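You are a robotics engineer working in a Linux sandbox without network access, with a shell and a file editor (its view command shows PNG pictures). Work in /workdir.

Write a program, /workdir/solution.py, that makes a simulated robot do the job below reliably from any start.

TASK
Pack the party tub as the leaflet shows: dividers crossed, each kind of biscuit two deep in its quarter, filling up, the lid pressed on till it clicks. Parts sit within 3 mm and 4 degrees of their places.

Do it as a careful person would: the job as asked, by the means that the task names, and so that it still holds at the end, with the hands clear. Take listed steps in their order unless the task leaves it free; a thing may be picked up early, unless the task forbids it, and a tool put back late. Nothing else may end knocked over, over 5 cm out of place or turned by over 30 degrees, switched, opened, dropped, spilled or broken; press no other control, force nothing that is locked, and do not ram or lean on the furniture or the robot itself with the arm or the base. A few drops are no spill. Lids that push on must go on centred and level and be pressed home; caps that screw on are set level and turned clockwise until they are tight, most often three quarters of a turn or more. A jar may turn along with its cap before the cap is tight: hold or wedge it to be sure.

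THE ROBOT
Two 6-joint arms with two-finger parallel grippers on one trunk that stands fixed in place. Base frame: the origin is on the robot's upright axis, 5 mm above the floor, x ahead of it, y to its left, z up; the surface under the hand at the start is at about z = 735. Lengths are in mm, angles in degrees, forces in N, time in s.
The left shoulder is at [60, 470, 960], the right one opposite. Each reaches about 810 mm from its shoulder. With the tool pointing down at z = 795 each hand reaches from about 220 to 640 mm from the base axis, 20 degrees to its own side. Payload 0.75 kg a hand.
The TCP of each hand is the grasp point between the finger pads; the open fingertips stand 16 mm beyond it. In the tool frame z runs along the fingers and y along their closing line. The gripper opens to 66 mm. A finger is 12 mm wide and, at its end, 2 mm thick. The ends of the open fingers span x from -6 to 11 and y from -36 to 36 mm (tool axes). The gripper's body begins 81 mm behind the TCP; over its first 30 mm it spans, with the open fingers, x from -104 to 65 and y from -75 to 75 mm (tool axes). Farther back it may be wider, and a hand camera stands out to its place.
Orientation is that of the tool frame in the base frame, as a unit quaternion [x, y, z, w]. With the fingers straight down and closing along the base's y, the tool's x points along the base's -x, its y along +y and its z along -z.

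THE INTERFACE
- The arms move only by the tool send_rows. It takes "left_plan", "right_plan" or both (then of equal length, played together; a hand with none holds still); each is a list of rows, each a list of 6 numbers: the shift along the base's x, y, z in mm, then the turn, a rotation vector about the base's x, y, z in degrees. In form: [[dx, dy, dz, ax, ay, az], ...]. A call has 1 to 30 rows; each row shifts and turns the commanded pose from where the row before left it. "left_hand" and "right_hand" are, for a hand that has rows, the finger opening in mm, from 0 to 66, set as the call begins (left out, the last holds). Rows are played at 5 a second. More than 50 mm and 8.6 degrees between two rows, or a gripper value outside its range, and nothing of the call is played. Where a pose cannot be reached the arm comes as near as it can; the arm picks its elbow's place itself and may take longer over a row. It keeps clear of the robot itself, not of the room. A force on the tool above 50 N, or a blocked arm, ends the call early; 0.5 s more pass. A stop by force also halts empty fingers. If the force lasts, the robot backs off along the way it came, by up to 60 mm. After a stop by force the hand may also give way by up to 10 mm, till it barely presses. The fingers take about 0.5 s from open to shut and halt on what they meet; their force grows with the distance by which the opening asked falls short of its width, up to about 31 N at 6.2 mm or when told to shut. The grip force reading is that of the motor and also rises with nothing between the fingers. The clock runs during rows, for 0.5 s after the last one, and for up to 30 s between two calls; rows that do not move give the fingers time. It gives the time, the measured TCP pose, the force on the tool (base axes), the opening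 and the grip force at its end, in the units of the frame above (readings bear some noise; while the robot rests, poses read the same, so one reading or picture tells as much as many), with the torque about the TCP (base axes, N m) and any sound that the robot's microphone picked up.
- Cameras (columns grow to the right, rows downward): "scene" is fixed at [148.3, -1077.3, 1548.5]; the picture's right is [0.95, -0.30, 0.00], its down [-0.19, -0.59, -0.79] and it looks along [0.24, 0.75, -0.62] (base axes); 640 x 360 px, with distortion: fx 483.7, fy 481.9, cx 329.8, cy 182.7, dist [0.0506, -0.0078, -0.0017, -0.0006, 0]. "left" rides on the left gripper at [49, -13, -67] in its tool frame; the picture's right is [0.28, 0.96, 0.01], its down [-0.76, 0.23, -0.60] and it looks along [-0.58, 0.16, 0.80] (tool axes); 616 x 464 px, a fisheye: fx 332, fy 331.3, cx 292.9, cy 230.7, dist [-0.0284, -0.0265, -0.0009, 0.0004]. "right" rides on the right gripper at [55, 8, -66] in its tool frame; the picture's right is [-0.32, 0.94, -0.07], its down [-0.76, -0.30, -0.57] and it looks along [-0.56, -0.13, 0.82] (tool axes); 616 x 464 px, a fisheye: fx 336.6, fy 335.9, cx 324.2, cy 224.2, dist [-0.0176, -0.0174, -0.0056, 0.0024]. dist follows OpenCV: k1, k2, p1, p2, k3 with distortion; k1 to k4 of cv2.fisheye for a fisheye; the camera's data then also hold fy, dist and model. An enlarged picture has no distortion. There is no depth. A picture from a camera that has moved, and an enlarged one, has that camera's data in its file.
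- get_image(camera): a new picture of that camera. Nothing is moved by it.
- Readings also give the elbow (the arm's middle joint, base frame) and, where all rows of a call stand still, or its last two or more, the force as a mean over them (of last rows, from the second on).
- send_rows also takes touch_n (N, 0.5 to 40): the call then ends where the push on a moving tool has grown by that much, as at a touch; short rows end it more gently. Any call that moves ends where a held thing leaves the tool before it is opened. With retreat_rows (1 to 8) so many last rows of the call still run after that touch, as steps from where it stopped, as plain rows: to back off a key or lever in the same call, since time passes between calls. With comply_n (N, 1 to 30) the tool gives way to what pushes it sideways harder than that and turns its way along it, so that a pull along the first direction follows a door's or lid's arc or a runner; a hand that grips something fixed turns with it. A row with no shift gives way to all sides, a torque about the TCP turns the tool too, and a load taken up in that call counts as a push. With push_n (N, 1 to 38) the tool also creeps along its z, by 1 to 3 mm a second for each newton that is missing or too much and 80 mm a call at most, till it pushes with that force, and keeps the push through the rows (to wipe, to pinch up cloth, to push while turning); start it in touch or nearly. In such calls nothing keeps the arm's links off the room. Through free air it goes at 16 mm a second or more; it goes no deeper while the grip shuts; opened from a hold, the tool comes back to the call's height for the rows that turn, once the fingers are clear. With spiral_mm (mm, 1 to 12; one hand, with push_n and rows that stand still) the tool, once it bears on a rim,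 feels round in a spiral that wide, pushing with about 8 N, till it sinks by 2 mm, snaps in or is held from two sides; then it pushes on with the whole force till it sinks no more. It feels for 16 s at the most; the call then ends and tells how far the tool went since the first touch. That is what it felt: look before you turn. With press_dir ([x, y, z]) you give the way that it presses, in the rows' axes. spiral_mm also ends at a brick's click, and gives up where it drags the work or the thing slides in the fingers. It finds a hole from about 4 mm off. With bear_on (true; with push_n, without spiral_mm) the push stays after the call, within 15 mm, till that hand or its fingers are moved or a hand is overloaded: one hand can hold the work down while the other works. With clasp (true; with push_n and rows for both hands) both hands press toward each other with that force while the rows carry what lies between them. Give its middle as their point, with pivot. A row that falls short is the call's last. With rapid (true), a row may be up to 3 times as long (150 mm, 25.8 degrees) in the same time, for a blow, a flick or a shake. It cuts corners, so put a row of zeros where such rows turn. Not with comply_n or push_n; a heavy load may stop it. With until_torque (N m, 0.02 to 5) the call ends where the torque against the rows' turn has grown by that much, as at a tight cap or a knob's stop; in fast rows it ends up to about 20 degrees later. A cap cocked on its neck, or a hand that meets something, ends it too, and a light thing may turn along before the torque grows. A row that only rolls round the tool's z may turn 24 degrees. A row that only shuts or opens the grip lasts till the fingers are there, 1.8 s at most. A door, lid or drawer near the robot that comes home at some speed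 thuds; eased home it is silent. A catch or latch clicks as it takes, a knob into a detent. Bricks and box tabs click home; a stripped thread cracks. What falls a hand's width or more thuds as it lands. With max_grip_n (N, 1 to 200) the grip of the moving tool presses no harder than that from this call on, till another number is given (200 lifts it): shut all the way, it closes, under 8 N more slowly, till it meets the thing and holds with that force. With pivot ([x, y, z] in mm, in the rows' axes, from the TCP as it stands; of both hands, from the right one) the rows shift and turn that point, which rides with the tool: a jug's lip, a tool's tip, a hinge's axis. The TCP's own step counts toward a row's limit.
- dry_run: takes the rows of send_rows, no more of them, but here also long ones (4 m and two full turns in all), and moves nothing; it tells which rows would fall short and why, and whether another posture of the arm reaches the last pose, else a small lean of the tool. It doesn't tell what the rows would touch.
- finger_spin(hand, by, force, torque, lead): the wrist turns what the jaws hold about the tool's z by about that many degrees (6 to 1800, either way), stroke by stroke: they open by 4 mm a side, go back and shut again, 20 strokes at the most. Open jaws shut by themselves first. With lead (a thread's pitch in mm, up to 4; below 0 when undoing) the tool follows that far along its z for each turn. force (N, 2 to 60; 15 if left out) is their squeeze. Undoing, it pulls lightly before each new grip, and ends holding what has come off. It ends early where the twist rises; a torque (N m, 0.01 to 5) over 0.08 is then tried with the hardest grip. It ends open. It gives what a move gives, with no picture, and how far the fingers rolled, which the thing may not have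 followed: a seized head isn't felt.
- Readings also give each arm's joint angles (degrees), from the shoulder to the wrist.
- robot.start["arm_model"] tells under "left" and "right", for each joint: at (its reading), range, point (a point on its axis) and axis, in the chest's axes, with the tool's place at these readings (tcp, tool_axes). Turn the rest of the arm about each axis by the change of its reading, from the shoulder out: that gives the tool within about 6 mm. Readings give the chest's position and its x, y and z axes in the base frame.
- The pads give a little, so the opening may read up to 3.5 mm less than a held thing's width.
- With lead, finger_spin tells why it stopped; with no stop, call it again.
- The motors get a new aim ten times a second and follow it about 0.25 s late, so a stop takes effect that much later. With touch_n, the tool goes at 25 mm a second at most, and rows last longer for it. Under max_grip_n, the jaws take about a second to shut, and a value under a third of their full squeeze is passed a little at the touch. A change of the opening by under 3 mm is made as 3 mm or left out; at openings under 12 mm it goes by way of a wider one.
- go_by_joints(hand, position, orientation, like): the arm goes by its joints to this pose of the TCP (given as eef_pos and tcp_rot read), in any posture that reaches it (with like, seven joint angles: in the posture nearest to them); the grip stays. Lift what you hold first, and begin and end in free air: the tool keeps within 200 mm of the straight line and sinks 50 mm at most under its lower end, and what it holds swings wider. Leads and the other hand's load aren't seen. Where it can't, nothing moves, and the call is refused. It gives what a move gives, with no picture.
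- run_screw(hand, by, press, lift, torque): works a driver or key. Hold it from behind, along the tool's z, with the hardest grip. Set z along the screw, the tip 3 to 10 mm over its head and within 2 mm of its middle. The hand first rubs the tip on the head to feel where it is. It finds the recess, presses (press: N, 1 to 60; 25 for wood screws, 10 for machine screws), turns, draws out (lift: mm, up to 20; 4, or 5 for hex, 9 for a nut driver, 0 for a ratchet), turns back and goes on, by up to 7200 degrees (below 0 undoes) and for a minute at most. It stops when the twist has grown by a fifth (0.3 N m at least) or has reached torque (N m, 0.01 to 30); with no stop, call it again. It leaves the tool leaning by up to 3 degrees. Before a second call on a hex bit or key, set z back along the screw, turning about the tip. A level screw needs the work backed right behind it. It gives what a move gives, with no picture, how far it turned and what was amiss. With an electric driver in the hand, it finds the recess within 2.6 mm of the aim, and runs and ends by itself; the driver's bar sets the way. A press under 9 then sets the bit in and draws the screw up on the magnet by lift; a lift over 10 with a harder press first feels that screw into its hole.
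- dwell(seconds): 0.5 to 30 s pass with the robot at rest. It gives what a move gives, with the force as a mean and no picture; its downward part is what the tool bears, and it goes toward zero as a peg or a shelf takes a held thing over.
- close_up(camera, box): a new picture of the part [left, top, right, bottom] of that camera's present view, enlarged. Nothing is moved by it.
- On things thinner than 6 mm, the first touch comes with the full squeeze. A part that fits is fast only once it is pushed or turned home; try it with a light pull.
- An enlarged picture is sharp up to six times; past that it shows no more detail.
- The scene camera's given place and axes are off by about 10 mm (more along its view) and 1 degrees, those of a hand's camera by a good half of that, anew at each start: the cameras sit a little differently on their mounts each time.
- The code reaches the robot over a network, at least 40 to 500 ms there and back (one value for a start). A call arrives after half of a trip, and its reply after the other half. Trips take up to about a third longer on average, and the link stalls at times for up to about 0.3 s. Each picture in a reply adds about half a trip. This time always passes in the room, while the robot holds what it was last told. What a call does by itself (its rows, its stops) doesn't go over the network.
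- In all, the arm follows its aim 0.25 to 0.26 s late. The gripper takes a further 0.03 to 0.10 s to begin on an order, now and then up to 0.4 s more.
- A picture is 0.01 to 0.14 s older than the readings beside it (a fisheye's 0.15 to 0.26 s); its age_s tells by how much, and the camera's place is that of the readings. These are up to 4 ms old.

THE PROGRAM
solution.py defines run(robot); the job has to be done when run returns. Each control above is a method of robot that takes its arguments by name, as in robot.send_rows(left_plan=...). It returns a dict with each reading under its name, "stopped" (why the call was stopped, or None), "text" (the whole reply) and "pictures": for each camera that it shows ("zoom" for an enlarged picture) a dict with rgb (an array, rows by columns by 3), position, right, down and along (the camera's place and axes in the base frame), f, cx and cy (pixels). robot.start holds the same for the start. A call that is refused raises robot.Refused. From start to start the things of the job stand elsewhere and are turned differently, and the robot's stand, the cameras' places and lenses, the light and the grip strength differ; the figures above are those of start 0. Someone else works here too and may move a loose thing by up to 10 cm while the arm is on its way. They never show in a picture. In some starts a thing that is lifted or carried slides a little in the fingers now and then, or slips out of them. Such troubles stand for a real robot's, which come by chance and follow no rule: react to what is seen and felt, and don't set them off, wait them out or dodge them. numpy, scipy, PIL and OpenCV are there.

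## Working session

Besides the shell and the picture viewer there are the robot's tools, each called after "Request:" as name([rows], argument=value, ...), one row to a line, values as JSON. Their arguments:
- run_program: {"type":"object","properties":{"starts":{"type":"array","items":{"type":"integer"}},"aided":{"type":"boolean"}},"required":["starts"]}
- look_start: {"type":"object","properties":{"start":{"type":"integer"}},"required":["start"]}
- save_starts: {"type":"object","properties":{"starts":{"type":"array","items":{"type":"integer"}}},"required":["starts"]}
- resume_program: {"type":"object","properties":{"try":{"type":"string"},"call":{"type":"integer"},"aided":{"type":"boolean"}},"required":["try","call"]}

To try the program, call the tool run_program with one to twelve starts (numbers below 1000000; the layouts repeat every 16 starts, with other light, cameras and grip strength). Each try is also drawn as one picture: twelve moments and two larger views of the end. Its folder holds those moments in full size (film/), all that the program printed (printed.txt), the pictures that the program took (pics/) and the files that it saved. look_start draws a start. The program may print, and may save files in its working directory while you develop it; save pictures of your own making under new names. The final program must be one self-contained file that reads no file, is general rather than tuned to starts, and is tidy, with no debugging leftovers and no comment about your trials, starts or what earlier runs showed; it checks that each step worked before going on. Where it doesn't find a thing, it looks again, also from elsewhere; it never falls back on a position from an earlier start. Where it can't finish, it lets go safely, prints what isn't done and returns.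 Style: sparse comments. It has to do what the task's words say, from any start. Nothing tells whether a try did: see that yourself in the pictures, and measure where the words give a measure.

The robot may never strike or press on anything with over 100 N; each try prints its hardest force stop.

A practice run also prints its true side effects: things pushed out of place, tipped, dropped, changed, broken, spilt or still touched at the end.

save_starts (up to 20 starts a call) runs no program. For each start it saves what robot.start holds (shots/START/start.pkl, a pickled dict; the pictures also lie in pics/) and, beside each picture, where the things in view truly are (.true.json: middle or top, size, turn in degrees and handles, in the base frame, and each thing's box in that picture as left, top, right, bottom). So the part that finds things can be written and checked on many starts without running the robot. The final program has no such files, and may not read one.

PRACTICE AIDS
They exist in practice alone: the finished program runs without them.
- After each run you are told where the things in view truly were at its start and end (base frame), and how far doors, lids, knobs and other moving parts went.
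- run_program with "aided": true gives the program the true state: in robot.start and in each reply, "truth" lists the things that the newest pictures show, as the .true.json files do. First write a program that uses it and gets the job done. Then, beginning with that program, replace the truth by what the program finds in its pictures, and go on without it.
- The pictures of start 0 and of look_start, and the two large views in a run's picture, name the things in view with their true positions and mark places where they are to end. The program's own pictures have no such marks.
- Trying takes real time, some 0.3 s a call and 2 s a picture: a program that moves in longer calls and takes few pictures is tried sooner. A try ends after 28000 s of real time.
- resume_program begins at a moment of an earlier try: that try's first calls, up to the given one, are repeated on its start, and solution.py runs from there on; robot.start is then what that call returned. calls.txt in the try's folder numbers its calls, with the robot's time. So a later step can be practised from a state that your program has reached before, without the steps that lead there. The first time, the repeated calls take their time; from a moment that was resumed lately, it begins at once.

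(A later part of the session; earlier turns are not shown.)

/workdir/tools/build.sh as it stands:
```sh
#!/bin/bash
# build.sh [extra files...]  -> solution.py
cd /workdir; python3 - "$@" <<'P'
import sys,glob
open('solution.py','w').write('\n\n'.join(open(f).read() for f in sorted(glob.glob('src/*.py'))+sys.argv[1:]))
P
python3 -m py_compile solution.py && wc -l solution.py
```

```bash
cd /workdir && sed -n 401,760p src/h_job.py
```

```text
            hold = tips_at(pointing(turn, pitch), rot_z(turn) @ tips)
            yield abs(pitch) + self.way_round(name, hold)[0], hold

    def take_upright(self, name):
        world, arm = self.world, self.right
        hold, = cheapest(self.seating_holds(name, (0, 180), -20),
                         lambda T: self.effort(arm, world.pose(name) @ T) + self.squeeze(world.pose(name) @ T, 3, name), f"the {name}")

        def grasp(height):
            return shifted(world.pose(name) @ hold, height * UP)

        self.travel(arm, grasp(30), within=2, opening=20)
        if not self.eyes.track(self.eyes.look(arm.side), name, 0.45, 8):
            raise Failed(f"the {name} has moved")
        arm.go(grasp(20), within=1.5)
        arm.go(grasp(0), within=1.2, step=5)
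        self.eyes.track(self.eyes.look(arm.side), name, 0.45, 6)
        if arm.miss(grasp(0)) > 1.2:
            arm.go(grasp(0), within=1.2)
        arm.grip(0, FULL_GRIP)
        self.note_hold(arm, name, DIVIDER_SPANS, [1.2, 0.12, 1.5, 0.25, 0.4, 0.3], face=[0, 1, 0])
        self.eyes.track_held(self.eyes.look(arm.side), arm)

    def draw_clear(self, name):
        """Slides a flat divider under the shut fingertips: to the tub's middle if it is inside, else along the wall."""
        arm, middle = self.right, self.place(name, DIVIDER_MIDDLE)
        heading = wrap(yaw_of(self.world.pose(name)), 180)
        ahead = rot_z(heading)[:, 0]
        shift = (self.place("tub") - middle) * [1, 1, 0] if self.eyes.in_tub(middle) else 70 * ahead
        T, = cheapest([(pitch + abs(roll), tips_at(pointing(heading, pitch, roll), middle + 10 * ahead))
                       for pitch in range(0, 31, 10) for roll in range(-20, 21, 10)],
                      lambda T: sum(arm.barrier(end) + self.squeeze(end, 0, name) for end in (T, shifted(T, shift))), f"the {name}")
        self.travel(arm, shifted(T, 10 * UP), within=1.5, opening=0)
        arm.go(shifted(T, -3 * UP), shifted(T, shift - 3 * UP), step=3, in_touch=True)

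    def take_flat(self, name):
        """Takes a divider that lies flat by its long edges, the fingertips bearing on what it lies on."""
        world, arm, width = self.world, self.right, DIVIDER_HEIGHT * self.world.scale
        face = frame(rot([-90 * np.sign(world.pose(name)[2, 1]), 0, 0]), DIVIDER_MIDDLE * world.scale)

        def grasp(turn, pitch, roll, along, height):
            tips = rot_z(turn) @ [along, 0, height - width / 2 * np.tan(np.radians(abs(roll)))]
            return world.pose(name) @ face @ tips_at(pointing(turn, pitch, roll), tips)

        def surcharge(*plan):
            return self.effort(arm, grasp(*plan, 0)) + max(self.squeeze(grasp(*plan, z), width + 7, name) for z in (2, 15, 28))

        options = [(pitch + 2 * abs(roll) + 12 * rank, turn, pitch, roll, along)
                   for turn, pitch, roll in itertools.product((0, 180), range(0, 31, 5), range(-24, 25, 6))
                   for rank, along in enumerate(np.roll([-16, 16, -40, -60], -self.fumbles))]
        try:
            plan = cheapest(options, surcharge, f"the {name}")
        except Failed:
            self.draw_clear(name)
            raise
        self.travel(arm, grasp(*plan, 35), within=2, opening=width + 7)
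        if not self.eyes.track(self.eyes.look(arm.side), name):
            raise Failed(f"the {name} has moved")
        arm.go(grasp(*plan, 7), within=1.3, upright=1, step=6)
        arm.go(grasp(*plan, -4), step=2, in_touch=True)
        arm.grip(0, EDGE_GRIP)
        self.note_hold(arm, name, (width - 6, width + 3), spread(1.5, 1.5, 1, 1), DIVIDER_MIDDLE, UP)

    def take_divider(self, name):
        searches = [self.find_divider, self.find_fallen_divider]
        if not any(search(name) for search in (reversed(searches) if name in self.ways_up else searches)):
            raise Failed(f"the {name} was not found")
        (self.take_upright if tilt_of(self.world.pose(name)) < 45 else self.take_flat)(name)
        self.eyes.things[name] = divider(SLOTS[name], "any")
        self.lift(self.right, self.world.pose(name)[:3, 0])

    def hand_over(self, giver, holds):
        """Has the other hand take a divider by its faces, in the best of these (cost, hold)."""
        world, taker, name, options = self.world, self.other(giver), giver.held, []
        for cost, hold in holds:
            grips = {giver: world.pose(giver.side, name), taker: hold}
            lean = angle_between(grips[giver][:3, 2], hold[:3, 2]) / 2
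            T = tips_at(pointing(90, lean), self.on_table(420, 0, 270)) @ inverse(grips[self.right])
            options.append((cost, T @ grips[giver], T @ hold, hold))
        offer, _, hold = cheapest(
            options, lambda A, B, _: self.effort(giver, A, backed(A, 70)) + self.effort(taker, B, backed(B, 70)), "the other hand")
        giver.go(shifted(giver.pose, (offer[2, 3] - giver.pose[2, 3]) * UP), offer, within=2.5, step=20)
        taker.go(backed(world.pose(name) @ hold, 70), opening=36)
        taker.go(backed(world.pose(name) @ hold, 25), within=2)
        taker.go(world.pose(name) @ hold, within=2, step=6)
        taker.grip(0, FULL_GRIP)
        taken = taker.opening < DIVIDER_SPANS[1] and taker.feels(DIVIDER_SPANS[0])
        if taken:
            self.note_hold(taker, name, DIVIDER_SPANS, [3, 0.12, 3, 0.25, 2, 0.3], face=[0, 1, 0])
        free = giver if taken else taker
        free.held = None
        free.grip(56)
        free.go(backed(free.pose, 70), step=10)
        if not taken:
            raise Failed(f"the {taker.side} hand missed the {name}")

    def turn_upright(self, name):
        """Changes a hold on a divider's edges for one on its faces, by way of the left hand."""
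        world = self.world
        if self.right.held and self.right.span > DIVIDER_SPANS[1]:
            end = frame(rot_z(180 * (world.pose("right", name)[0, 0] > 0)), DIVIDER_MIDDLE * world.scale)
            self.hand_over(self.right, [(0, end @ tips_at(pointing(180, 90) @ R, [DIVIDER_HALF * world.scale - 16, 0, 0]))
                                        for R in SIDES[::2]])
        if self.left.held:
            self.hand_over(self.left, self.seating_holds(name, [180 * (world.pose("left", name)[0, 3] < 0)], 0))
            self.park(self.left)
            self.right.go(frame(pointing(90), self.right.pose[:3, 3]))

    def fit_divider(self, name):
        world, arm = self.world, self.right
        if not self.holder():
            self.take_divider(name)
        self.turn_upright(name)
        _, flip = self.way_round(name, world.pose(arm.side, name))

        def seat(height, turn=0):
            return self.divider_seat(name, flip + turn, height * world.scale) @ world.pose(arm.side, name)

        self.hover(arm, lambda: seat(60), lever=76)
        # turned aside, its ends pass the rim with room to spare
        sight = unit(self.left.tips - arm.tips)
        aside = min((-15, 15), key=lambda turn: arm.barrier(seat(40, turn)) - abs(seat(40, turn)[:3, 1] @ sight))
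        arm.go(seat(52, aside), within=2, lever=76, step=6)
        arm.go(seat(40, aside), within=1.7, lever=50, upright=1, step=3)
        self.watch(arm)
        arm.go(seat(40, aside), seat(40), within=1.6, lever=76, upright=0.7, step=2)
        self.watch(arm)
        arm.go(seat(38), within=1.0, lever=76, upright=0.3, step=3)
        for height in (24, 10, 0.5):
            arm.go(seat(height), step=3)
            if arm.pose[2, 3] - seat(height)[2, 3] > 4.5:
                raise Failed(f"the {name} stuck on its way down")
        world.fade("tub", 1.0, spread(2, 0, 0, 1))
        ends = [[end * DIVIDER_HALF, 0, 0] for end in (-1, 1)]
        if self.watch(arm) and abs(apply(inverse(self.divider_seat(name, 0)), self.place(name, ends))[:, 1]).max() > 3.5:
            raise Failed(f"the {name} has missed its ribs")
        world.link(name, "tub", inverse(world.pose("tub")) @ self.divider_seat(name, flip), spread(0.7, 0.4, 0.7, 0.4))
        self.eyes.things[name] = divider(SLOTS[name], "warm")
        self.fitted.append(name)
        self.let_go(arm, 12)

    def cross_dividers(self):
        for name in list(SLOTS)[len(self.fitted):]:
            self.fit_divider(name)
            if not any(name in self.look_into_tub(self.right, towards) for towards in ((-25, -25), (30, 30), (-30, 30))):
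                self.fumble(self.fitted.pop(), f"the {name} is not to be seen in its place")

    # ------------------------------------------------------------ biscuits

    def biscuit_seat(self, quarter):
        """Where the next biscuit of a quarter goes."""
        return self.place("tub", [*QUARTERS[quarter], TUB_FLOOR + len(self.stacks[quarter]) * BISCUIT_HEIGHT])

    def stack(self, name, quarter):
        """Enters a biscuit as seated, subject to a check."""
        seat = apply(inverse(self.world.pose("tub")), self.biscuit_seat(quarter))
        self.world.link(name, "tub", frame(p=seat), spread(0, 0.5, 1, 1))
        self.eyes.things[name] = biscuit(kind_of(name))
        self.eyes.loose.discard(name)
        self.stacks[quarter].append(name)
        self.seatings[name] += 1
        self.unchecked.add(quarter)

    def quarter_plan(self, arm, quarter, normal=None):
        """(pitch, turn) to hold a biscuit level in its quarter, the fingers square to the dividers, or None."""
        seat, yaw = self.biscuit_seat(quarter), yaw_of(self.world.pose("tub"))
        plans = []
        for turn, pitch in itertools.product((-180, -90, 0, 90), range(-6, 25, 3)):
            R = pointing(yaw + turn, pitch)
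            tilt = 0 if normal is None else angle_between(R[2], normal)
            if tilt < 12 - 4 * len(self.stacks[quarter]) and all(arm.reaches(tips_at(R, seat + height * UP)) for height in (8, 66)):
                plans.append((abs(pitch) + tilt ** 2 / 10 + abs(wrap(yaw + turn - arm.bearing(seat))) / 45, pitch, turn))
        return min(plans)[1:] if plans else None

    def packers(self, quarter):
        """The arms that can fill a quarter, the better one first, with the pitch that each needs."""
        plans = [(arm, self.quarter_plan(arm, quarter)) for arm in (self.right, self.left)]
        pitches = sorted(((arm, plan[0]) for arm, plan in plans if plan), key=lambda pair: pair[1])
        if not pitches:
            raise Failed("the tub is out of reach")
        return pitches

    def least_pitch(self, arm, point):
        bearing = arm.bearing(point)
        turns = (0, 90, -90, 120, -120) if point[0] < 280 else (0,)
        return next((pitch for pitch in range(0, 37, 3) for turn in turns
                     if arm.reaches(tips_at(pointing(bearing + turn, pitch), point))), np.inf)

    def lies_plainly(self, name):
        """Whether a single picture from above is sure to show a biscuit."""
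        return tilt_of(self.world.pose(name)) < 15 and not self.eyes.in_tub(self.place(name)) and self.fumbles < 3

    def view_biscuit(self, arm, name):
        """A picture that confirms a biscuit's place, or None if it does not lie plainly."""
        if not self.lies_plainly(name):
            return None
        self.aim(arm, self.place(name, BISCUIT_MIDDLE), 180)
        eyes, view = self.eyes, self.eyes.look(arm.side)
        if name not in eyes.notice_biscuits(view) and not (name in eyes.loose and eyes.track(view, name)):
            self.fumble(name, f"the {name} has moved")
        return view

    def biscuit_hold(self, takers, name, view=None):
        """How best to take a biscuit as it lies, by its rim or its faces: the arm, the tool's turn, the tips' offset
        from the biscuit's middle, and the opening. Each taker is an arm and the pitch at which to hold it level."""
        radius = BISCUIT_RADIUS * self.world.scale
        middle, normal = self.place(name, BISCUIT_MIDDLE), self.world.pose(name)[:3, 2]
        grips = [(0, 0, 11)] + [(back, 1.5, 5 if abs(back) < 10 else 2.3)
                                for back in ((0, 4, -4) if view else (0, 4, -4, 8, -8, 10.5, -10.5, 13, -13))]
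        headings, options = yaw_of(self.world.pose("tub")) + np.arange(0, 360, 15), []
        crowds = self.eyes.crowding(view, middle, headings) if view else 0 * headings
        for (rank, (arm, pitch)), (heading, crowd), lean, roll in itertools.product(
                enumerate(takers), zip(headings, crowds), range(-42, 43, 3), [0] if view else (0, 4, -4, 9, -9, 18, -18, 30, -30)):
            R = pointing(heading, lean, roll)
            _, across, along = normal @ R
            cost = (35 * rank + 40 * crowd + abs(wrap(heading - arm.bearing(middle))) / 45 + (lean ** 2 + roll ** 2) / 60
                    + angle_between(normal @ R, pointing(0, pitch)[2]) * (3 if normal[2] < -0.5 else 1))
            if abs(across) < 0.2:
                depth = 4 * (1 - along ** 2) * (abs(normal[2]) < 0.9)
                options += [(cost + 40 * abs(across) + abs(back) + 2 * high + 11 - wider,
                             arm, R, back * R[:, 0] + (depth - high - 0.8) * R[:, 2], 2 * radius + wider)
                            for back, high, wider in grips]
            elif abs(across) > 0.94:
                edge = (5 - radius) * unit(R[:, 2] - along * normal)
                options.append((cost + 300 * (1 - abs(across)), arm, R, edge + 5 * R[:, 2], 22))

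        def surcharge(arm, R, offset, opening):
            T = tips_at(R, middle + offset)
            return (arm.barrier(T, backed(T, 24))
                    or max(self.squeeze(T, opening, name), self.squeeze(T, min(opening - 7, 2 * radius), name)))

        return cheapest(options, surcharge, f"the {name}")

    def take_biscuit(self, name, arm, R, offset, opening):
        eyes, k = self.eyes, self.world.scale
        plain, by_rim = self.lies_plainly(name), opening > 30

        def grasp(distance):
            return tips_at(R, self.place(name, BISCUIT_MIDDLE) + offset - distance * R[:, 2])

        self.travel(arm, grasp(24 if plain else 45), within=2, opening=opening if by_rim else 50, max_grip_n=FULL_GRIP)
        view = eyes.look(arm.side)
        if eyes.in_tub(self.place(name)):
            eyes.track_tub(view, self.fitted)
        if not eyes.track(view, name) and plain:
            self.fumble(name, f"the {name} has moved")
        arm.go(grasp(11 if plain else 26), within=1.3, step=6, opening=opening)
        arm.go(grasp(0), within=1.4, upright=0.8, step=4)
        arm.grip(opening)
        if arm.miss(grasp(0), upright=0.8) > 2.5:
            arm.go(grasp(0), within=1.4, upright=0.8)
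        width = k * (2 * BISCUIT_RADIUS if by_rim else BISCUIT_HEIGHT)
        if by_rim:
            arm.pinch(width)
            self.note_hold(arm, name, (width - 8, width + 1.5), spread(1.5, 1, 2, 1), BISCUIT_MIDDLE)
        else:
            arm.grip(0, SOFT_GRIP)
            self.note_hold(arm, name, (5, 19), spread(2, 2, 2, 2), BISCUIT_MIDDLE, UP)
        across = self.world.pose(name, arm.side)[1, :3]
        eyes.things[name] = biscuit(kind_of(name), squash=max(1 - (arm.span + PAD_GIVE) / width, 0) * np.outer(across, across))
        eyes.loose.remove(name)
        self.rise(arm)

    def set_down(self, giver):
        """Sets the held biscuit down, as nearly filling up as can be, where its packer gets a good hold of it."""
        world, eyes, name = self.world, self.eyes, giver.held
        taker = self.packers(self.order.index(kind_of(name)))[0][0]
        others = np.array([self.place(other) for other in eyes.loose] + [self.place("lid")])
        spots = []
        for cost, spot in self.spots:
            spot = self.on_table(*spot)
            gap = min(norm((others - spot)[:, :2]).min() - 2 * BISCUIT_RADIUS * world.scale,
                      abs(apply(inverse(world.pose("tub")), spot)[:2]).max() - (TUB_HALF + 30) * world.scale)
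            if gap > 4:
                stretch = [max(norm((spot - SHOULDERS[arm.side])[:2]) - 560, 0) for arm in (giver, taker)]
                spots.append((cost + max(16 - gap, 0) + stretch[0] / 4 + stretch[1] / 2 + max(280 - spot[0], 0) / 3
                              + norm(spot - SHOULDERS[taker.side]) / 30, spot))
        spots.sort(key=lambda pair: pair[0])

        def rest(spot, heading, lean, roll, height):
            R, held = pointing(heading, lean, roll), world.pose(name, giver.side)
            depth = BISCUIT_HEIGHT / 2 * abs(R[2] @ held[:3, 2]) + BISCUIT_RADIUS * norm(R[:2] @ held[:3, 2])
            return frame(R, spot + (depth * world.scale + height) * UP - R @ apply(held, BISCUIT_MIDDLE * world.scale))

        def surcharge(*plan):
            return giver.barrier(rest(*plan, 0), rest(*plan, 40)) or self.squeeze(rest(*plan, 1), giver.opening + 10, name)

        leans = []
        for lean, roll in itertools.product(range(-48, 52, 3), (0, -20, 20, -36, 36)):
            tilt = angle_between(pointing(0, lean, roll)[2], world.pose(name, giver.side)[:3, 2])
            # up to about 100 degrees it stands on its rim, beyond that it falls on its face
            leans.append((min(tilt ** 2 / 12, 1.5 * tilt) + lean ** 2 / 100 + abs(roll) / 2 if tilt < 99 else 500 - tilt, lean, roll))
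        plan = cheapest([(cost + more + abs(turn) / 45, spot, giver.bearing(spot) + turn, lean, roll)
                         for cost, spot in spots[:8] + spots[8::len(spots) // 24 + 1]
                         for more, lean, roll in sorted(leans)[:16] for turn in range(-150, 181, 30)],
                        surcharge, "a clear spot on the table")
        self.travel(giver, rest(*plan, 25), within=2.5)
        eyes.track_held(eyes.look(giver.side), giver)
        giver.go(rest(*plan, 8), within=2, upright=1, step=8)
        giver.go(rest(*plan, 1.5), step=3)
        tilt, giver.held = tilt_of(world.pose(name)), None
        world.link(name, "table", frame(p=plan[0] - self.on_table(0, 0)), spread(4, 2, 1, 1))
        eyes.things[name] = biscuit(kind_of(name))
        eyes.loose.add(name)
        if tilt > 25 or self.fumbles:
            self.note_loss(name)
        giver.grip(giver.opening + 10)
        giver.go(backed(giver.pose, 24), step=8)
        self.rise(giver)

    def fetch_biscuit(self, quarter):
        """Takes a biscuit for a quarter, if possible with an arm that can also seat it."""
        eyes, kind, packers = self.eyes, self.order[quarter], self.packers(quarter)
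        packer, least = packers[0]
        name = min(eyes.of_kind(kind), key=lambda name: (tilt_of(self.world.pose(name)) < 15,
                                                         norm(self.place(name) - SHOULDERS[packer.side])))
        needs = {arm: self.least_pitch(arm, self.place(name)) for arm in self.arms.values()}
        direct = [(arm, pitch) for arm, pitch in packers if max(needs[arm] - 6, pitch) <= least + 3]
        helpers = [(arm, 3) for arm in needs if arm is packer or needs[packer] > 24]
        arm, pitch = min(direct or helpers, key=lambda pair: needs[pair[0]] + pair[1])
        taker, *hold = self.biscuit_hold([(arm, pitch), (self.other(arm), 3)], name, self.view_biscuit(arm, name))
        if taker is not arm:
            self.view_biscuit(taker, name)
        self.take_biscuit(name, taker, *hold)

    def deliver_biscuit(self, arm):
        """Seats the held biscuit in its quarter, or sets it down if this hold or this arm won't do."""
        world, name = self.world, arm.held
        quarter = self.order.index(kind_of(name))
        layer = len(self.stacks[quarter])
        plan = self.quarter_plan(arm, quarter, world.pose(name, arm.side)[:3, 2])
        if not plan or plan[0] > self.packers(quarter)[0][1] + 9 or layer > min(map(len, self.stacks)):
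            return self.set_down(arm)
        opening = 2 * BISCUIT_RADIUS * world.scale + 3.3 + 2 * layer

        def seat(height, roll=0):
            R = pointing(yaw_of(world.pose("tub")) + plan[1], plan[0], roll)
            middle = BISCUIT_MIDDLE * world.scale
            return frame(R, self.biscuit_seat(quarter) + height * UP + middle - R @ apply(world.pose(name, arm.side), middle))

        def surcharge(height, roll):
            return arm.barrier(seat(height, roll)) + 20 * (self.room(seat(height, roll), opening) < 0.5)

        self.hover(arm, lambda: seat(58 - 12 * layer))
        # touching down would drag what lies below; the fingers get deeper if they lean away from the wall
        least = 3.5 + 0.25 * tilt_of(seat(0) @ world.pose(name, arm.side))
        low, roll = cheapest([(height + abs(roll) / 3, height, roll) for roll in range(-5, 6)
                              for height in np.arange(least + abs(roll) / 6, 11, 0.5)], surcharge, "the tub's floor")
        arm.go(seat(low + 13, roll), seat(low + 7, roll), within=1.5, step=10)
        self.watch(arm)
        arm.go(seat(low, roll), within=0.9, lever=20, upright=0.35, step=3)
        self.stack(name, quarter)
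        self.let_go(arm, opening)

    def check_quarter(self, quarter):
        """Measures the top biscuit of a quarter, and strikes it off the stack if it is out of place."""
        stack, arms = self.stacks[quarter], [arm for arm, _ in self.packers(quarter)]
        if stack:
            name, arm = stack[-1], self.last_used if self.last_used in arms else arms[0]
            self.world.fade(name, 1.0, spread(3.5, 0, 0, 0))
```

```bash
cd /workdir && sed -n 761,1049p src/h_job.py
```

```text
            if name not in self.look_into_tub(arm, QUARTERS[quarter] * 0.7):
                return self.note_loss(name)
            if norm((self.place(name) - self.biscuit_seat(quarter))[:2]) > LAYER_TOLERANCES[len(stack) - 1]:
                return self.eyes.loose.add(stack.pop())
        self.unchecked.remove(quarter)

    # ------------------------------------------------------------ stray biscuits

    def known(self, kind):
        held = [arm.held for arm in self.arms.values() if arm.held and kind_of(arm.held) == kind]
        return self.eyes.of_kind(kind) + self.stacks[self.order.index(kind)] + held

    def missing(self):
        return [kind for kind in KINDS if len(self.known(kind)) < 2]

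    def find_stray(self, kind):
        """Finds a lost biscuit, however it lies: near where it was lost, or else anywhere on the table."""
        eyes, where, tried = self.eyes, self.last_seen, []
        seats = sorted((self.place("tub", [*quarter, 15]) for quarter in QUARTERS), key=lambda seat: norm(seat - where))
        hideouts = [where] * (not eyes.in_tub(where)) + seats * eyes.in_tub(where, 60)
        arm = self.nearest_arm(where)
        self.aim(arm, where, 260, pitch=-15)
        for view, _ in itertools.chain([(eyes.look(arm.side), None)], self.tour()):
            eyes.track(view, "tub")
            if self.fumbles < 2:
                eyes.notice_biscuits(view)
            centre, radius = (self.world.pose(view.camera)[:3, 3], 200) if tried else (where, 130)
            blobs = [point for point in eyes.blobs(view, kind, self.known(kind), centre, radius)
                     if all(norm(point - decoy) > 22 for colour, decoy in self.decoys if colour == kind)]
            for point in blobs[:2] + hideouts:
                if kind in self.missing() and all(norm(point - other) > 25 for other in tried):
                    tried.append(point)
                    self.inspect(kind, point)
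            if kind not in self.missing():
                return
        raise Failed(f"a {kind} biscuit was not found")

    def inspect(self, kind, point):
        """Looks at a point from three sides, and enters the biscuits of this kind that lie there."""
        world, eyes, arm, shots = self.world, self.eyes, self.nearest_arm(point), []
        if self.least_pitch(arm, point + [30, 0, 0]) > 36:
            return
        slants = ring(0.5, -1, 3)
        if eyes.in_tub(point, 10):
            # through the clear walls, as the dividers would be in the way
            slants = np.array([[0, 0, -1], [-0.55, 0, -1], [0, -0.55, -1]]) * np.sign(apply(inverse(world.pose("tub")), point))
            world.fade("tub", 1.0, spread(2, 0, 0, 1))
        for slant in slants:
            self.peek(arm, point, world.pose("tub")[:3, :3] @ unit(slant))
            view = eyes.look(arm.side)
            if eyes.in_tub(point, 60):
                eyes.track_tub(view, self.fitted)
            shots.append((view, world.pose("tub", view.camera)))
        poses = [world.pose("tub") @ T for T in eyes.fit_strays(shots, kind, point)]
        core = ring(16, BISCUIT_HEIGHT / 2, 12) * world.scale
        for name in self.known(kind):
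            if any(eyes.biscuit_gap(name, apply(T, core)) < (25 if len(poses) > 1 else -2) for T in poses):
                self.note_loss(name)
        for T in poses[:2 - len(self.known(kind))]:
            name, parent = eyes.new_name(kind), "tub" if eyes.in_tub(T[:3, 3]) else "table"
            world.link(name, parent, inverse(world.pose(parent)) @ T, spread(1.0 if parent == "tub" else 6, 1.0, 2, 2))
            eyes.things[name] = biscuit(kind, "any" if parent == "tub" else "colour")
            eyes.loose.add(name)

    def drag(self, name, shift):
        """Slides a biscuit along under the shut fingertips, which bear on it lightly."""
        eyes, normal, fingers = self.eyes, self.world.pose(name)[:3, 2], finger_points(0)
        uphill = BISCUIT_RADIUS * self.world.scale * unit(UP - normal[2] * normal) * (abs(normal[2]) < 0.6)
        origin, top = self.place(name), self.place(name, BISCUIT_MIDDLE) + uphill

        def touch(heading, lean, ahead):
            poses = (tips_at(pointing(heading, lean), top + ahead * unit(shift) + z * UP) for z in np.arange(18, -12, -0.25))
            return next((T for T in poses if eyes.biscuit_gap(name, apply(T, fingers)) < 0), None)

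        def surcharge(arm, heading, lean, ahead):
            rough = tips_at(pointing(heading, lean), top)
            T = None if arm.barrier(shifted(rough, 45 * UP), shifted(rough, shift)) else touch(heading, lean, ahead)
            return np.inf if T is None else self.squeeze(T, 0, name) + self.squeeze(shifted(T, shift), 0, name)

        arm, *plan = cheapest([(abs(lean) + abs(turn) / 30 + ahead + 5 * (arm is not self.last_used),
                                arm, arm.bearing(top) + turn, lean, ahead) for arm in self.arms.values()
                               for lean in range(-20, 26, 5) for turn in range(-90, 91, 30) for ahead in (0, 4, 8)],
                              surcharge, f"the top of the {name}")
        T = touch(*plan)
        self.travel(arm, shifted(T, 45 * UP), opening=0)
        eyes.track_tub(eyes.look(arm.side), self.contents() + [name])
        T = shifted(T, self.place(name) - origin)
        arm.go(shifted(T, 7 * UP), within=1.2, upright=1, step=8)
        arm.go(shifted(T, -2.5 * UP), step=1.5, in_touch=True)
        T = shifted(T, np.r_[(arm.tips - apply(T, FINGERTIP))[:2], -2.5])
        # the play in the joints makes the tips fall short, so the camera tells how far is left
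        goal = self.world.pose(name, "tub")[:3, 3] + shift @ self.world.pose("tub")[:3, :3]
        for _ in range(4):
            T = shifted(T, shift * [1, 1, 0] - 0.25 * UP)
            arm.go(T, step=2, in_touch=True)
            self.world.fade(arm.side, 1.0, spread(2, 1, 0.6, 0.2))
            self.world.fade(name, 1.0, spread(norm(shift), 0, 0, 0))
            view = eyes.look(arm.side)
            seen = eyes.track_tub(view, self.fitted) and eyes.track(view, name)
            shift = apply(self.world.pose("tub"), goal) - self.place(name)
            if not seen or norm(shift[:2]) < 0.9 or self.room(shifted(T, shift), 0, name) < 0:
                break
        self.rise(arm)

    def sort_out(self, name):
        """Takes one step with a biscuit that lies wrongly in the tub: slides it home, takes it out or frees it."""
        world, middle = self.world, self.place(name, BISCUIT_MIDDLE)
        quarter = min(range(4), key=lambda quarter: norm((self.biscuit_seat(quarter) - middle)[:2]))
        shift = (self.biscuit_seat(quarter) - middle) * [1, 1, 0]
        self.unchecked.add(quarter)
        # sliding may take the whole tub along, so every third time the biscuit is taken out instead
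        if self.seatings[name] % 3 and not self.stacks[quarter]:
            self.drag(name, shift)
            return self.stack(name, quarter)
        for other in [other for other in self.strays() if self.place(other, BISCUIT_MIDDLE)[2] > middle[2] - 4]:
            try:
                hold = self.biscuit_hold(self.packers(quarter), other)
            except Failed:
                continue
            return self.take_biscuit(other, *hold)
        self.drag(name, shift if abs(world.pose(name)[2, 2]) > 0.98 else 9 * unit(shift))
        self.note_loss(name)

    def strays(self):
        """The biscuits that lie wrongly in the tub, from the top down."""
        return sorted((name for name in self.eyes.loose if self.eyes.in_tub(self.place(name, BISCUIT_MIDDLE))),
                      key=lambda name: -self.place(name, BISCUIT_MIDDLE)[2])

    def pack_biscuits(self):
        for _ in self.packing_steps:
            arm, quarter = self.holder(), min(range(4), key=lambda quarter: len(self.stacks[quarter]))
            if arm and self.strays():
                self.set_down(arm)
            elif self.missing() and not arm:
                self.find_stray(self.missing()[0])
            elif self.strays():
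                self.sort_out(self.strays()[0])
            elif self.unchecked:
                self.check_quarter(min(self.unchecked))
            elif arm:
                self.deliver_biscuit(arm)
            elif len(self.stacks[quarter]) < 2:
                self.fetch_biscuit(quarter)
            else:
                return
        raise Failed("the biscuits do not stay in their places")

    # ------------------------------------------------------------ the lid

    def lid_seat(self, turn, height=0.0):
        return self.world.pose("tub") @ frame(rot_z(turn), (LID_SEAT * self.world.scale + height) * UP)

    def take_lid(self):
        world, arm = self.world, self.right
        self.locate(arm, "lid")
        options = []
        for heading, pitch, turn in itertools.product(range(0, 360, 15), range(0, 31, 5), range(0, 360, 90)):
            hold = tips_at(pointing(heading, pitch), (16 * world.scale + pitch / 10) * UP)
            options.append((pitch + abs(wrap(heading, 90)) / 10, hold, turn))
        hold, self.flip = cheapest(
            options, lambda T, turn: self.effort(arm, world.pose("lid") @ T, self.lid_seat(turn) @ T), "the lid")

        def grasp(height):
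            return world.pose("lid") @ shifted(hold, height * UP)

        self.travel(arm, grasp(40), within=2, opening=46)
        if not self.eyes.track(self.eyes.look(arm.side), "lid"):
            raise Failed("the lid has moved")
        arm.go(grasp(22), within=2)
        arm.go(grasp(0), within=1.3, step=6)
        arm.grip(0, FULL_GRIP)
        self.note_hold(arm, "lid", (17, 33), [1, 0.5, 1.3, 0.5, 0.6, 1])
        for stack in self.stacks:
            self.eyes.things[stack[-1]] = biscuit(kind_of(stack[-1]), "any")
        self.lift(arm, np.array([1.0, 0, 0]))

    def set_lid(self):
        world, arm = self.world, self.right

        def seat(height):
            return shifted(self.lid_seat(self.flip, height), -LID_DRIFT) @ inverse(world.pose("lid", arm.side))

        self.hover(arm, lambda: seat(60), lever=80)
        self.hover(arm, lambda: seat(20), lever=80)
        arm.clicked = False
        arm.go(seat(11), within=1.1, lever=80, upright=0.3, step=3)
        arm.go(seat(2.5), step=2)
        world.link("lid", "tub", inverse(world.pose("tub")) @ self.lid_seat(self.flip, 2), spread(3, 3, 2, 2))
        self.eyes.things["lid"] = FALLEN_LID
        self.let_go(arm, arm.opening + 18)

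    def lid_is_square(self):
        """Measures the lid against the parts seen through it. Tells whether it lies centred and level."""
        arm, eyes = self.right, self.eyes
        self.aim(arm, self.place("lid", 20 * UP), 165, pitch=-10)
        self.world.fade("tub", 1.0, spread(3, 0, 0, 1))
        self.world.fade("lid", 1.0, spread(2, 2, 1, 1))
        view = eyes.look(arm.side)
        seen = eyes.track(view, "lid", start=self.world.pose("lid"))
        view.hidden += eyes.patch(view, "lid")
        seen = seen and eyes.track_tub(view, self.contents(), False)
        error = difference(self.world.pose("lid"), self.lid_seat(self.flip))
        return seen and norm(error[:3]) < 3.6 and abs(error[3:]).max() < 1.5

    def press_lid(self):
        arm = self.right
        knob = self.place("lid", (0, 0, KNOB_TOP))
        R = pointing(arm.bearing(knob), self.least_pitch(arm, knob))
        self.travel(arm, tips_at(R, knob + 25 * UP), opening=0)
        arm.go(tips_at(R, knob + 10 * UP), within=1.5)
        arm.go(tips_at(R, knob), step=2)
        for force in range(10, 90, 5):
            arm.press(force)
            if arm.clicked or arm.push > HARDEST_PRESS or arm.reply["stopped"]:
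                break
        arm.press(0)
        arm.go(shifted(arm.pose, 10 * UP), shifted(arm.pose, 80 * UP), step=10)

    def fetch_lid(self):
        """Takes the lid. If it may have jolted the tub, it is first laid aside and the contents are gone over."""
        if self.unchecked and not self.holder() and norm(self.place("lid") - self.ways_up["lid"][0][0][:3, 3]) > 30:
            self.take_lid()
        if self.unchecked and self.right.held == "lid":
            self.put_down(self.right)
        if self.right.held != "lid":
            self.pack_biscuits()
            self.take_lid()

    def close_tub(self):
        if not (self.right.clicked and self.world.links["lid"][0] == "tub"):
            self.fetch_lid()
            self.set_lid()
        for _ in range(2):
            if not self.lid_is_square() and not self.right.clicked:
                self.unchecked = set(range(4))
                raise Failed("the lid lies askew on the tub")
            self.press_lid()
            if self.right.clicked:
                return
        raise Failed("the lid did not click")

    # ------------------------------------------------------------ the whole

    def recover(self):
        """Gets the hands clear after a step has failed, and notes what can no longer be trusted."""
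        arm = self.holder()
        if arm and not arm.feels(arm.span / 2):
            if self.eyes.in_tub(arm.tips, 110 if arm.held == "lid" else 60):
                self.unchecked = set(range(4))
            self.note_loss(arm.held)
            arm.held = None
        elif arm:
            self.fumbles += 1
            if self.fumbles > (3 if arm.held in SLOTS else 1):
                self.put_down(arm)
        elif "tub" in self.eyes.things and self.strays() and not self.missing():
            self.note_loss(self.strays()[0])
        for arm in self.arms.values():
            self.rise(arm)

    def withdraw(self):
        if self.holder():
            self.put_down(self.holder())
        for arm in self.arms.values():
            self.park(arm)


def run(robot):
    job = Job(robot)

    def attempt(label, step, tries):
        for count in range(tries):
            try:
                if count:
                    job.recover()
                step()
                return True
            except (Failed, robot.Refused) as problem:
                print(f"{label}: {problem}")
        return False

    steps = [("look the table over", job.survey, 2), ("find clear spots", job.find_clear_spots, 2),
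             ("read the leaflet", job.read_leaflet, 2), ("cross the dividers", job.cross_dividers, 8),
             ("pack the biscuits", job.pack_biscuits, 12), ("press the lid on", job.close_tub, 8)]
    while steps and attempt(*steps[0]):
        del steps[0]
    attempt("clear the hands", job.withdraw, 3)
    if steps:
        print("Not done:", "; ".join(label for label, _, _ in steps))
```

```bash
cd /workdir && tools/build.sh dev/trace.py && cat dev/trace.py | head -80 && cat tools/endscore.py
```

```text
2621 solution.py

# ======== development tracing (never part of the final file)
import pickle, os, time, traceback, zlib
MARK=[0]
np.set_printoptions(precision=1, suppress=True, linewidth=200, floatmode='fixed')
LOG=[]; TXT=open('trace.txt','w'); CALLS=[0]; TRUTH={}
def say(*a): print(f'[{CALLS[0]}]',*a,file=TXT,flush=True)
SNAPS={}; JOB=[]
def snapshot(j):
    w=dict(j.world.__dict__); w['cov']=w['cov'].copy()
    th={n:('TUB' if t is TUB else 'LID' if t is LID else 'FALLEN_LID' if t is FALLEN_LID else dict(t.shape.keywords)) for n,t in j.eyes.things.items()}
    job={a:b for a,b in j.__dict__.items() if a not in('world','arms','left','right','eyes','last_used','spots')}
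    return zlib.compress(pickle.dumps(dict(world=w,arms={k:{a:b for a,b in arm.__dict__.items() if a not in('robot','world','reply')} for k,arm in j.arms.items()},job=job,last=j.last_used.side,loose=j.eyes.loose,things=th)),1)
class Spy:
    def __init__(s,r):
        s._r=r; s.start=r.start; s.Refused=r.Refused; LOG.append(('start',{},r.start)); TRUTH['now']=TRUTH['start']=r.start.get('truth')
    def __getattr__(s,n):
        def f(**k):
            if CALLS[0]>1100: raise SystemError('too many calls')
            if JOB and (n!='send_rows' or LOG[-1][0]!='send_rows' or MARK[0]): SNAPS[CALLS[0]]=snapshot(JOB[0]); MARK[0]=0
            r=getattr(s._r,n)(**k); CALLS[0]+=1
            q=dict(r)
            if q.get('pictures'): q['pictures']={c:{a:(cv2.imencode('.png',b)[1] if a=='rgb' else b) for a,b in p.items()} for c,p in r['pictures'].items()}
            LOG.append((n,k,q))
            if r.get('truth'): TRUTH['now']=r['truth']
            if r.get('stopped'): say('STOPPED',r['stopped'])
            for a in r:
                if 'sound' in a or 'hear' in a: say('SOUND',a,r[a])
            return r
        return f
VIEWS=[]
_v0=View.__init__
def _v(s,p,c):
    _v0(s,p,c); s.call=CALLS[0]; s.im=np.ascontiguousarray(np.clip(s.rgb[...,::-1]*200,0,255).astype(np.uint8)); VIEWS.append((s.call,c,s.im)); cv2.putText(s.im,f'{s.call}',(5,s.im.shape[0]-8),0,.8,(0,255,255),2)
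View.__init__=_v
def _dots(im,uv,col,r=1):
    for u in np.reshape(uv,(-1,2)):
        if abs(u).max()<3000: cv2.circle(im,tuple(int(round(a*8)) for a in u),int(r*8),col,-1,cv2.LINE_AA,3)
_f0=World.fit
QUIET=[0]
def _show(view,name,f):
    say(f'   fit {view.camera[:5]} {name} n{f.count}/{f.seen.sum()} share {f.share:.2f} surprise {f.surprise:.1f}')
    if name!='trial': uv=view.project(apply(f.pose,f.points)); _dots(view.im,uv[f.seen],(0,0,255)); _dots(view.im,uv[f.matched],(255,0,255))
def _f(s,view,name,shape,start=None,reach=None):
    f=_f0(s,view,name,shape,start,reach)
    if not QUIET[0]: _show(view,name,f)
    return f
World.fit=_f
_a0=World.accept
def _a(s,view,name,f):
    if QUIET[0]==2: return _a0(s,view,name,f)
    h=view.camera.split()[0]; h=h if h in SHOULDERS else 'right'
    b=s.pose(name,h); _a0(s,view,name,f); uv=view.project(apply(f.pose,f.points)); _dots(view.im,uv[f.seen],(0,0,255)); _dots(view.im,uv[f.matched],(0,255,0))
    say(f'      accept {name}: change in {h} frame',difference(s.pose(name,h),b),f'k {s.scale:.3f}')
World.accept=_a
_g0=Arm.go
def _g(s,*p,**k):
    n=CALLS[0]; _g0(s,*p,**k)
    if k.get('within'): say(f'   go {s.side} calls {CALLS[0]-n} err',difference(s.pose,p[-1]),'F',s.reply.get(s.side+'_mean force'))
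Arm.go=_g
_p0=Arm.grip
def _p(s,*a,**k):
    _p0(s,*a,**k); say(f'   grip {a[0]:.1f}',*a[1:],'->',s.opening,s.reply[s.side+'_grip_force'])
Arm.grip=_p
def _wrap(cls,n,show=False):
    f=getattr(cls,n)
    def g(s,*a,**k):
        MARK[0]=1
        if not show: say('==',n,*[getattr(x,'side',x) for x in a if isinstance(x,(str,int,Arm))])
        r=f(s,*a,**k)
        if show: say('  ',n,'->',r)
        return r
    setattr(cls,n,g)
for _n in dir(Job):
    if _n.split('_')[0] in('survey','read','locate','find','take','fit','pass','pack','set','press','recover','hover','pick','check','nudge','draw','turn','stand','inspect','free','look','round','deliver','fetch','sort','drag','put','note','close','hand'): _wrap(Job,_n)
for _n in('read_leaflet','identify_divider','notice_biscuits','spot_divider'): _wrap(Eyes,_n,True)
def _wf(n):
    f=globals()[n]
    def g(*a,**k):
        r=f(*a,**k); say('  ',n,'->',str(r).replace('np.float64','').replace('np.int64','').replace('np.float32','')); return r
# endscore.py < lines "start tubx tuby tubz yaw | name x y z [yaw]; ..."
import sys,numpy as np
S=[153,167,160,149,155,150,154,150,169,159,166,156,168,148,155,168]
for l in sys.stdin:
    if not l.strip(): continue
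    h,r=l.split('|'); st,x,y,z,yaw=map(float,h.split()); k=S[int(st)%16]/160; a=np.radians((yaw+45)%90-45); R=np.array([[np.cos(a),-np.sin(a)],[np.sin(a),np.cos(a)]]); o=[]; w=0
    for t in r.split(';'):
        n,*v=t.split(); v=np.array(v,float); p=(v[:2]-[x,y])@R
        if n in 'DL': e=np.hypot(*p); o.append(f'{n} {e:.1f}/{(v[3]-yaw+45)%90-45:.0f}deg'+(f'/z{v[2]-z-32.1*k:+.1f}' if n=='L' else ''))
        else: e=np.hypot(*(p-np.sign(p)*39.4*k)); o.append(f"{n}{'FB'[int(p[0]>0)]}{'RL'[int(p[1]>0)]}{int(v[2]-z>-7)} {e:.1f}")
        w=max(w,e)
    print(int(st),f'worst {w:.1f}:',', '.join(o))
```

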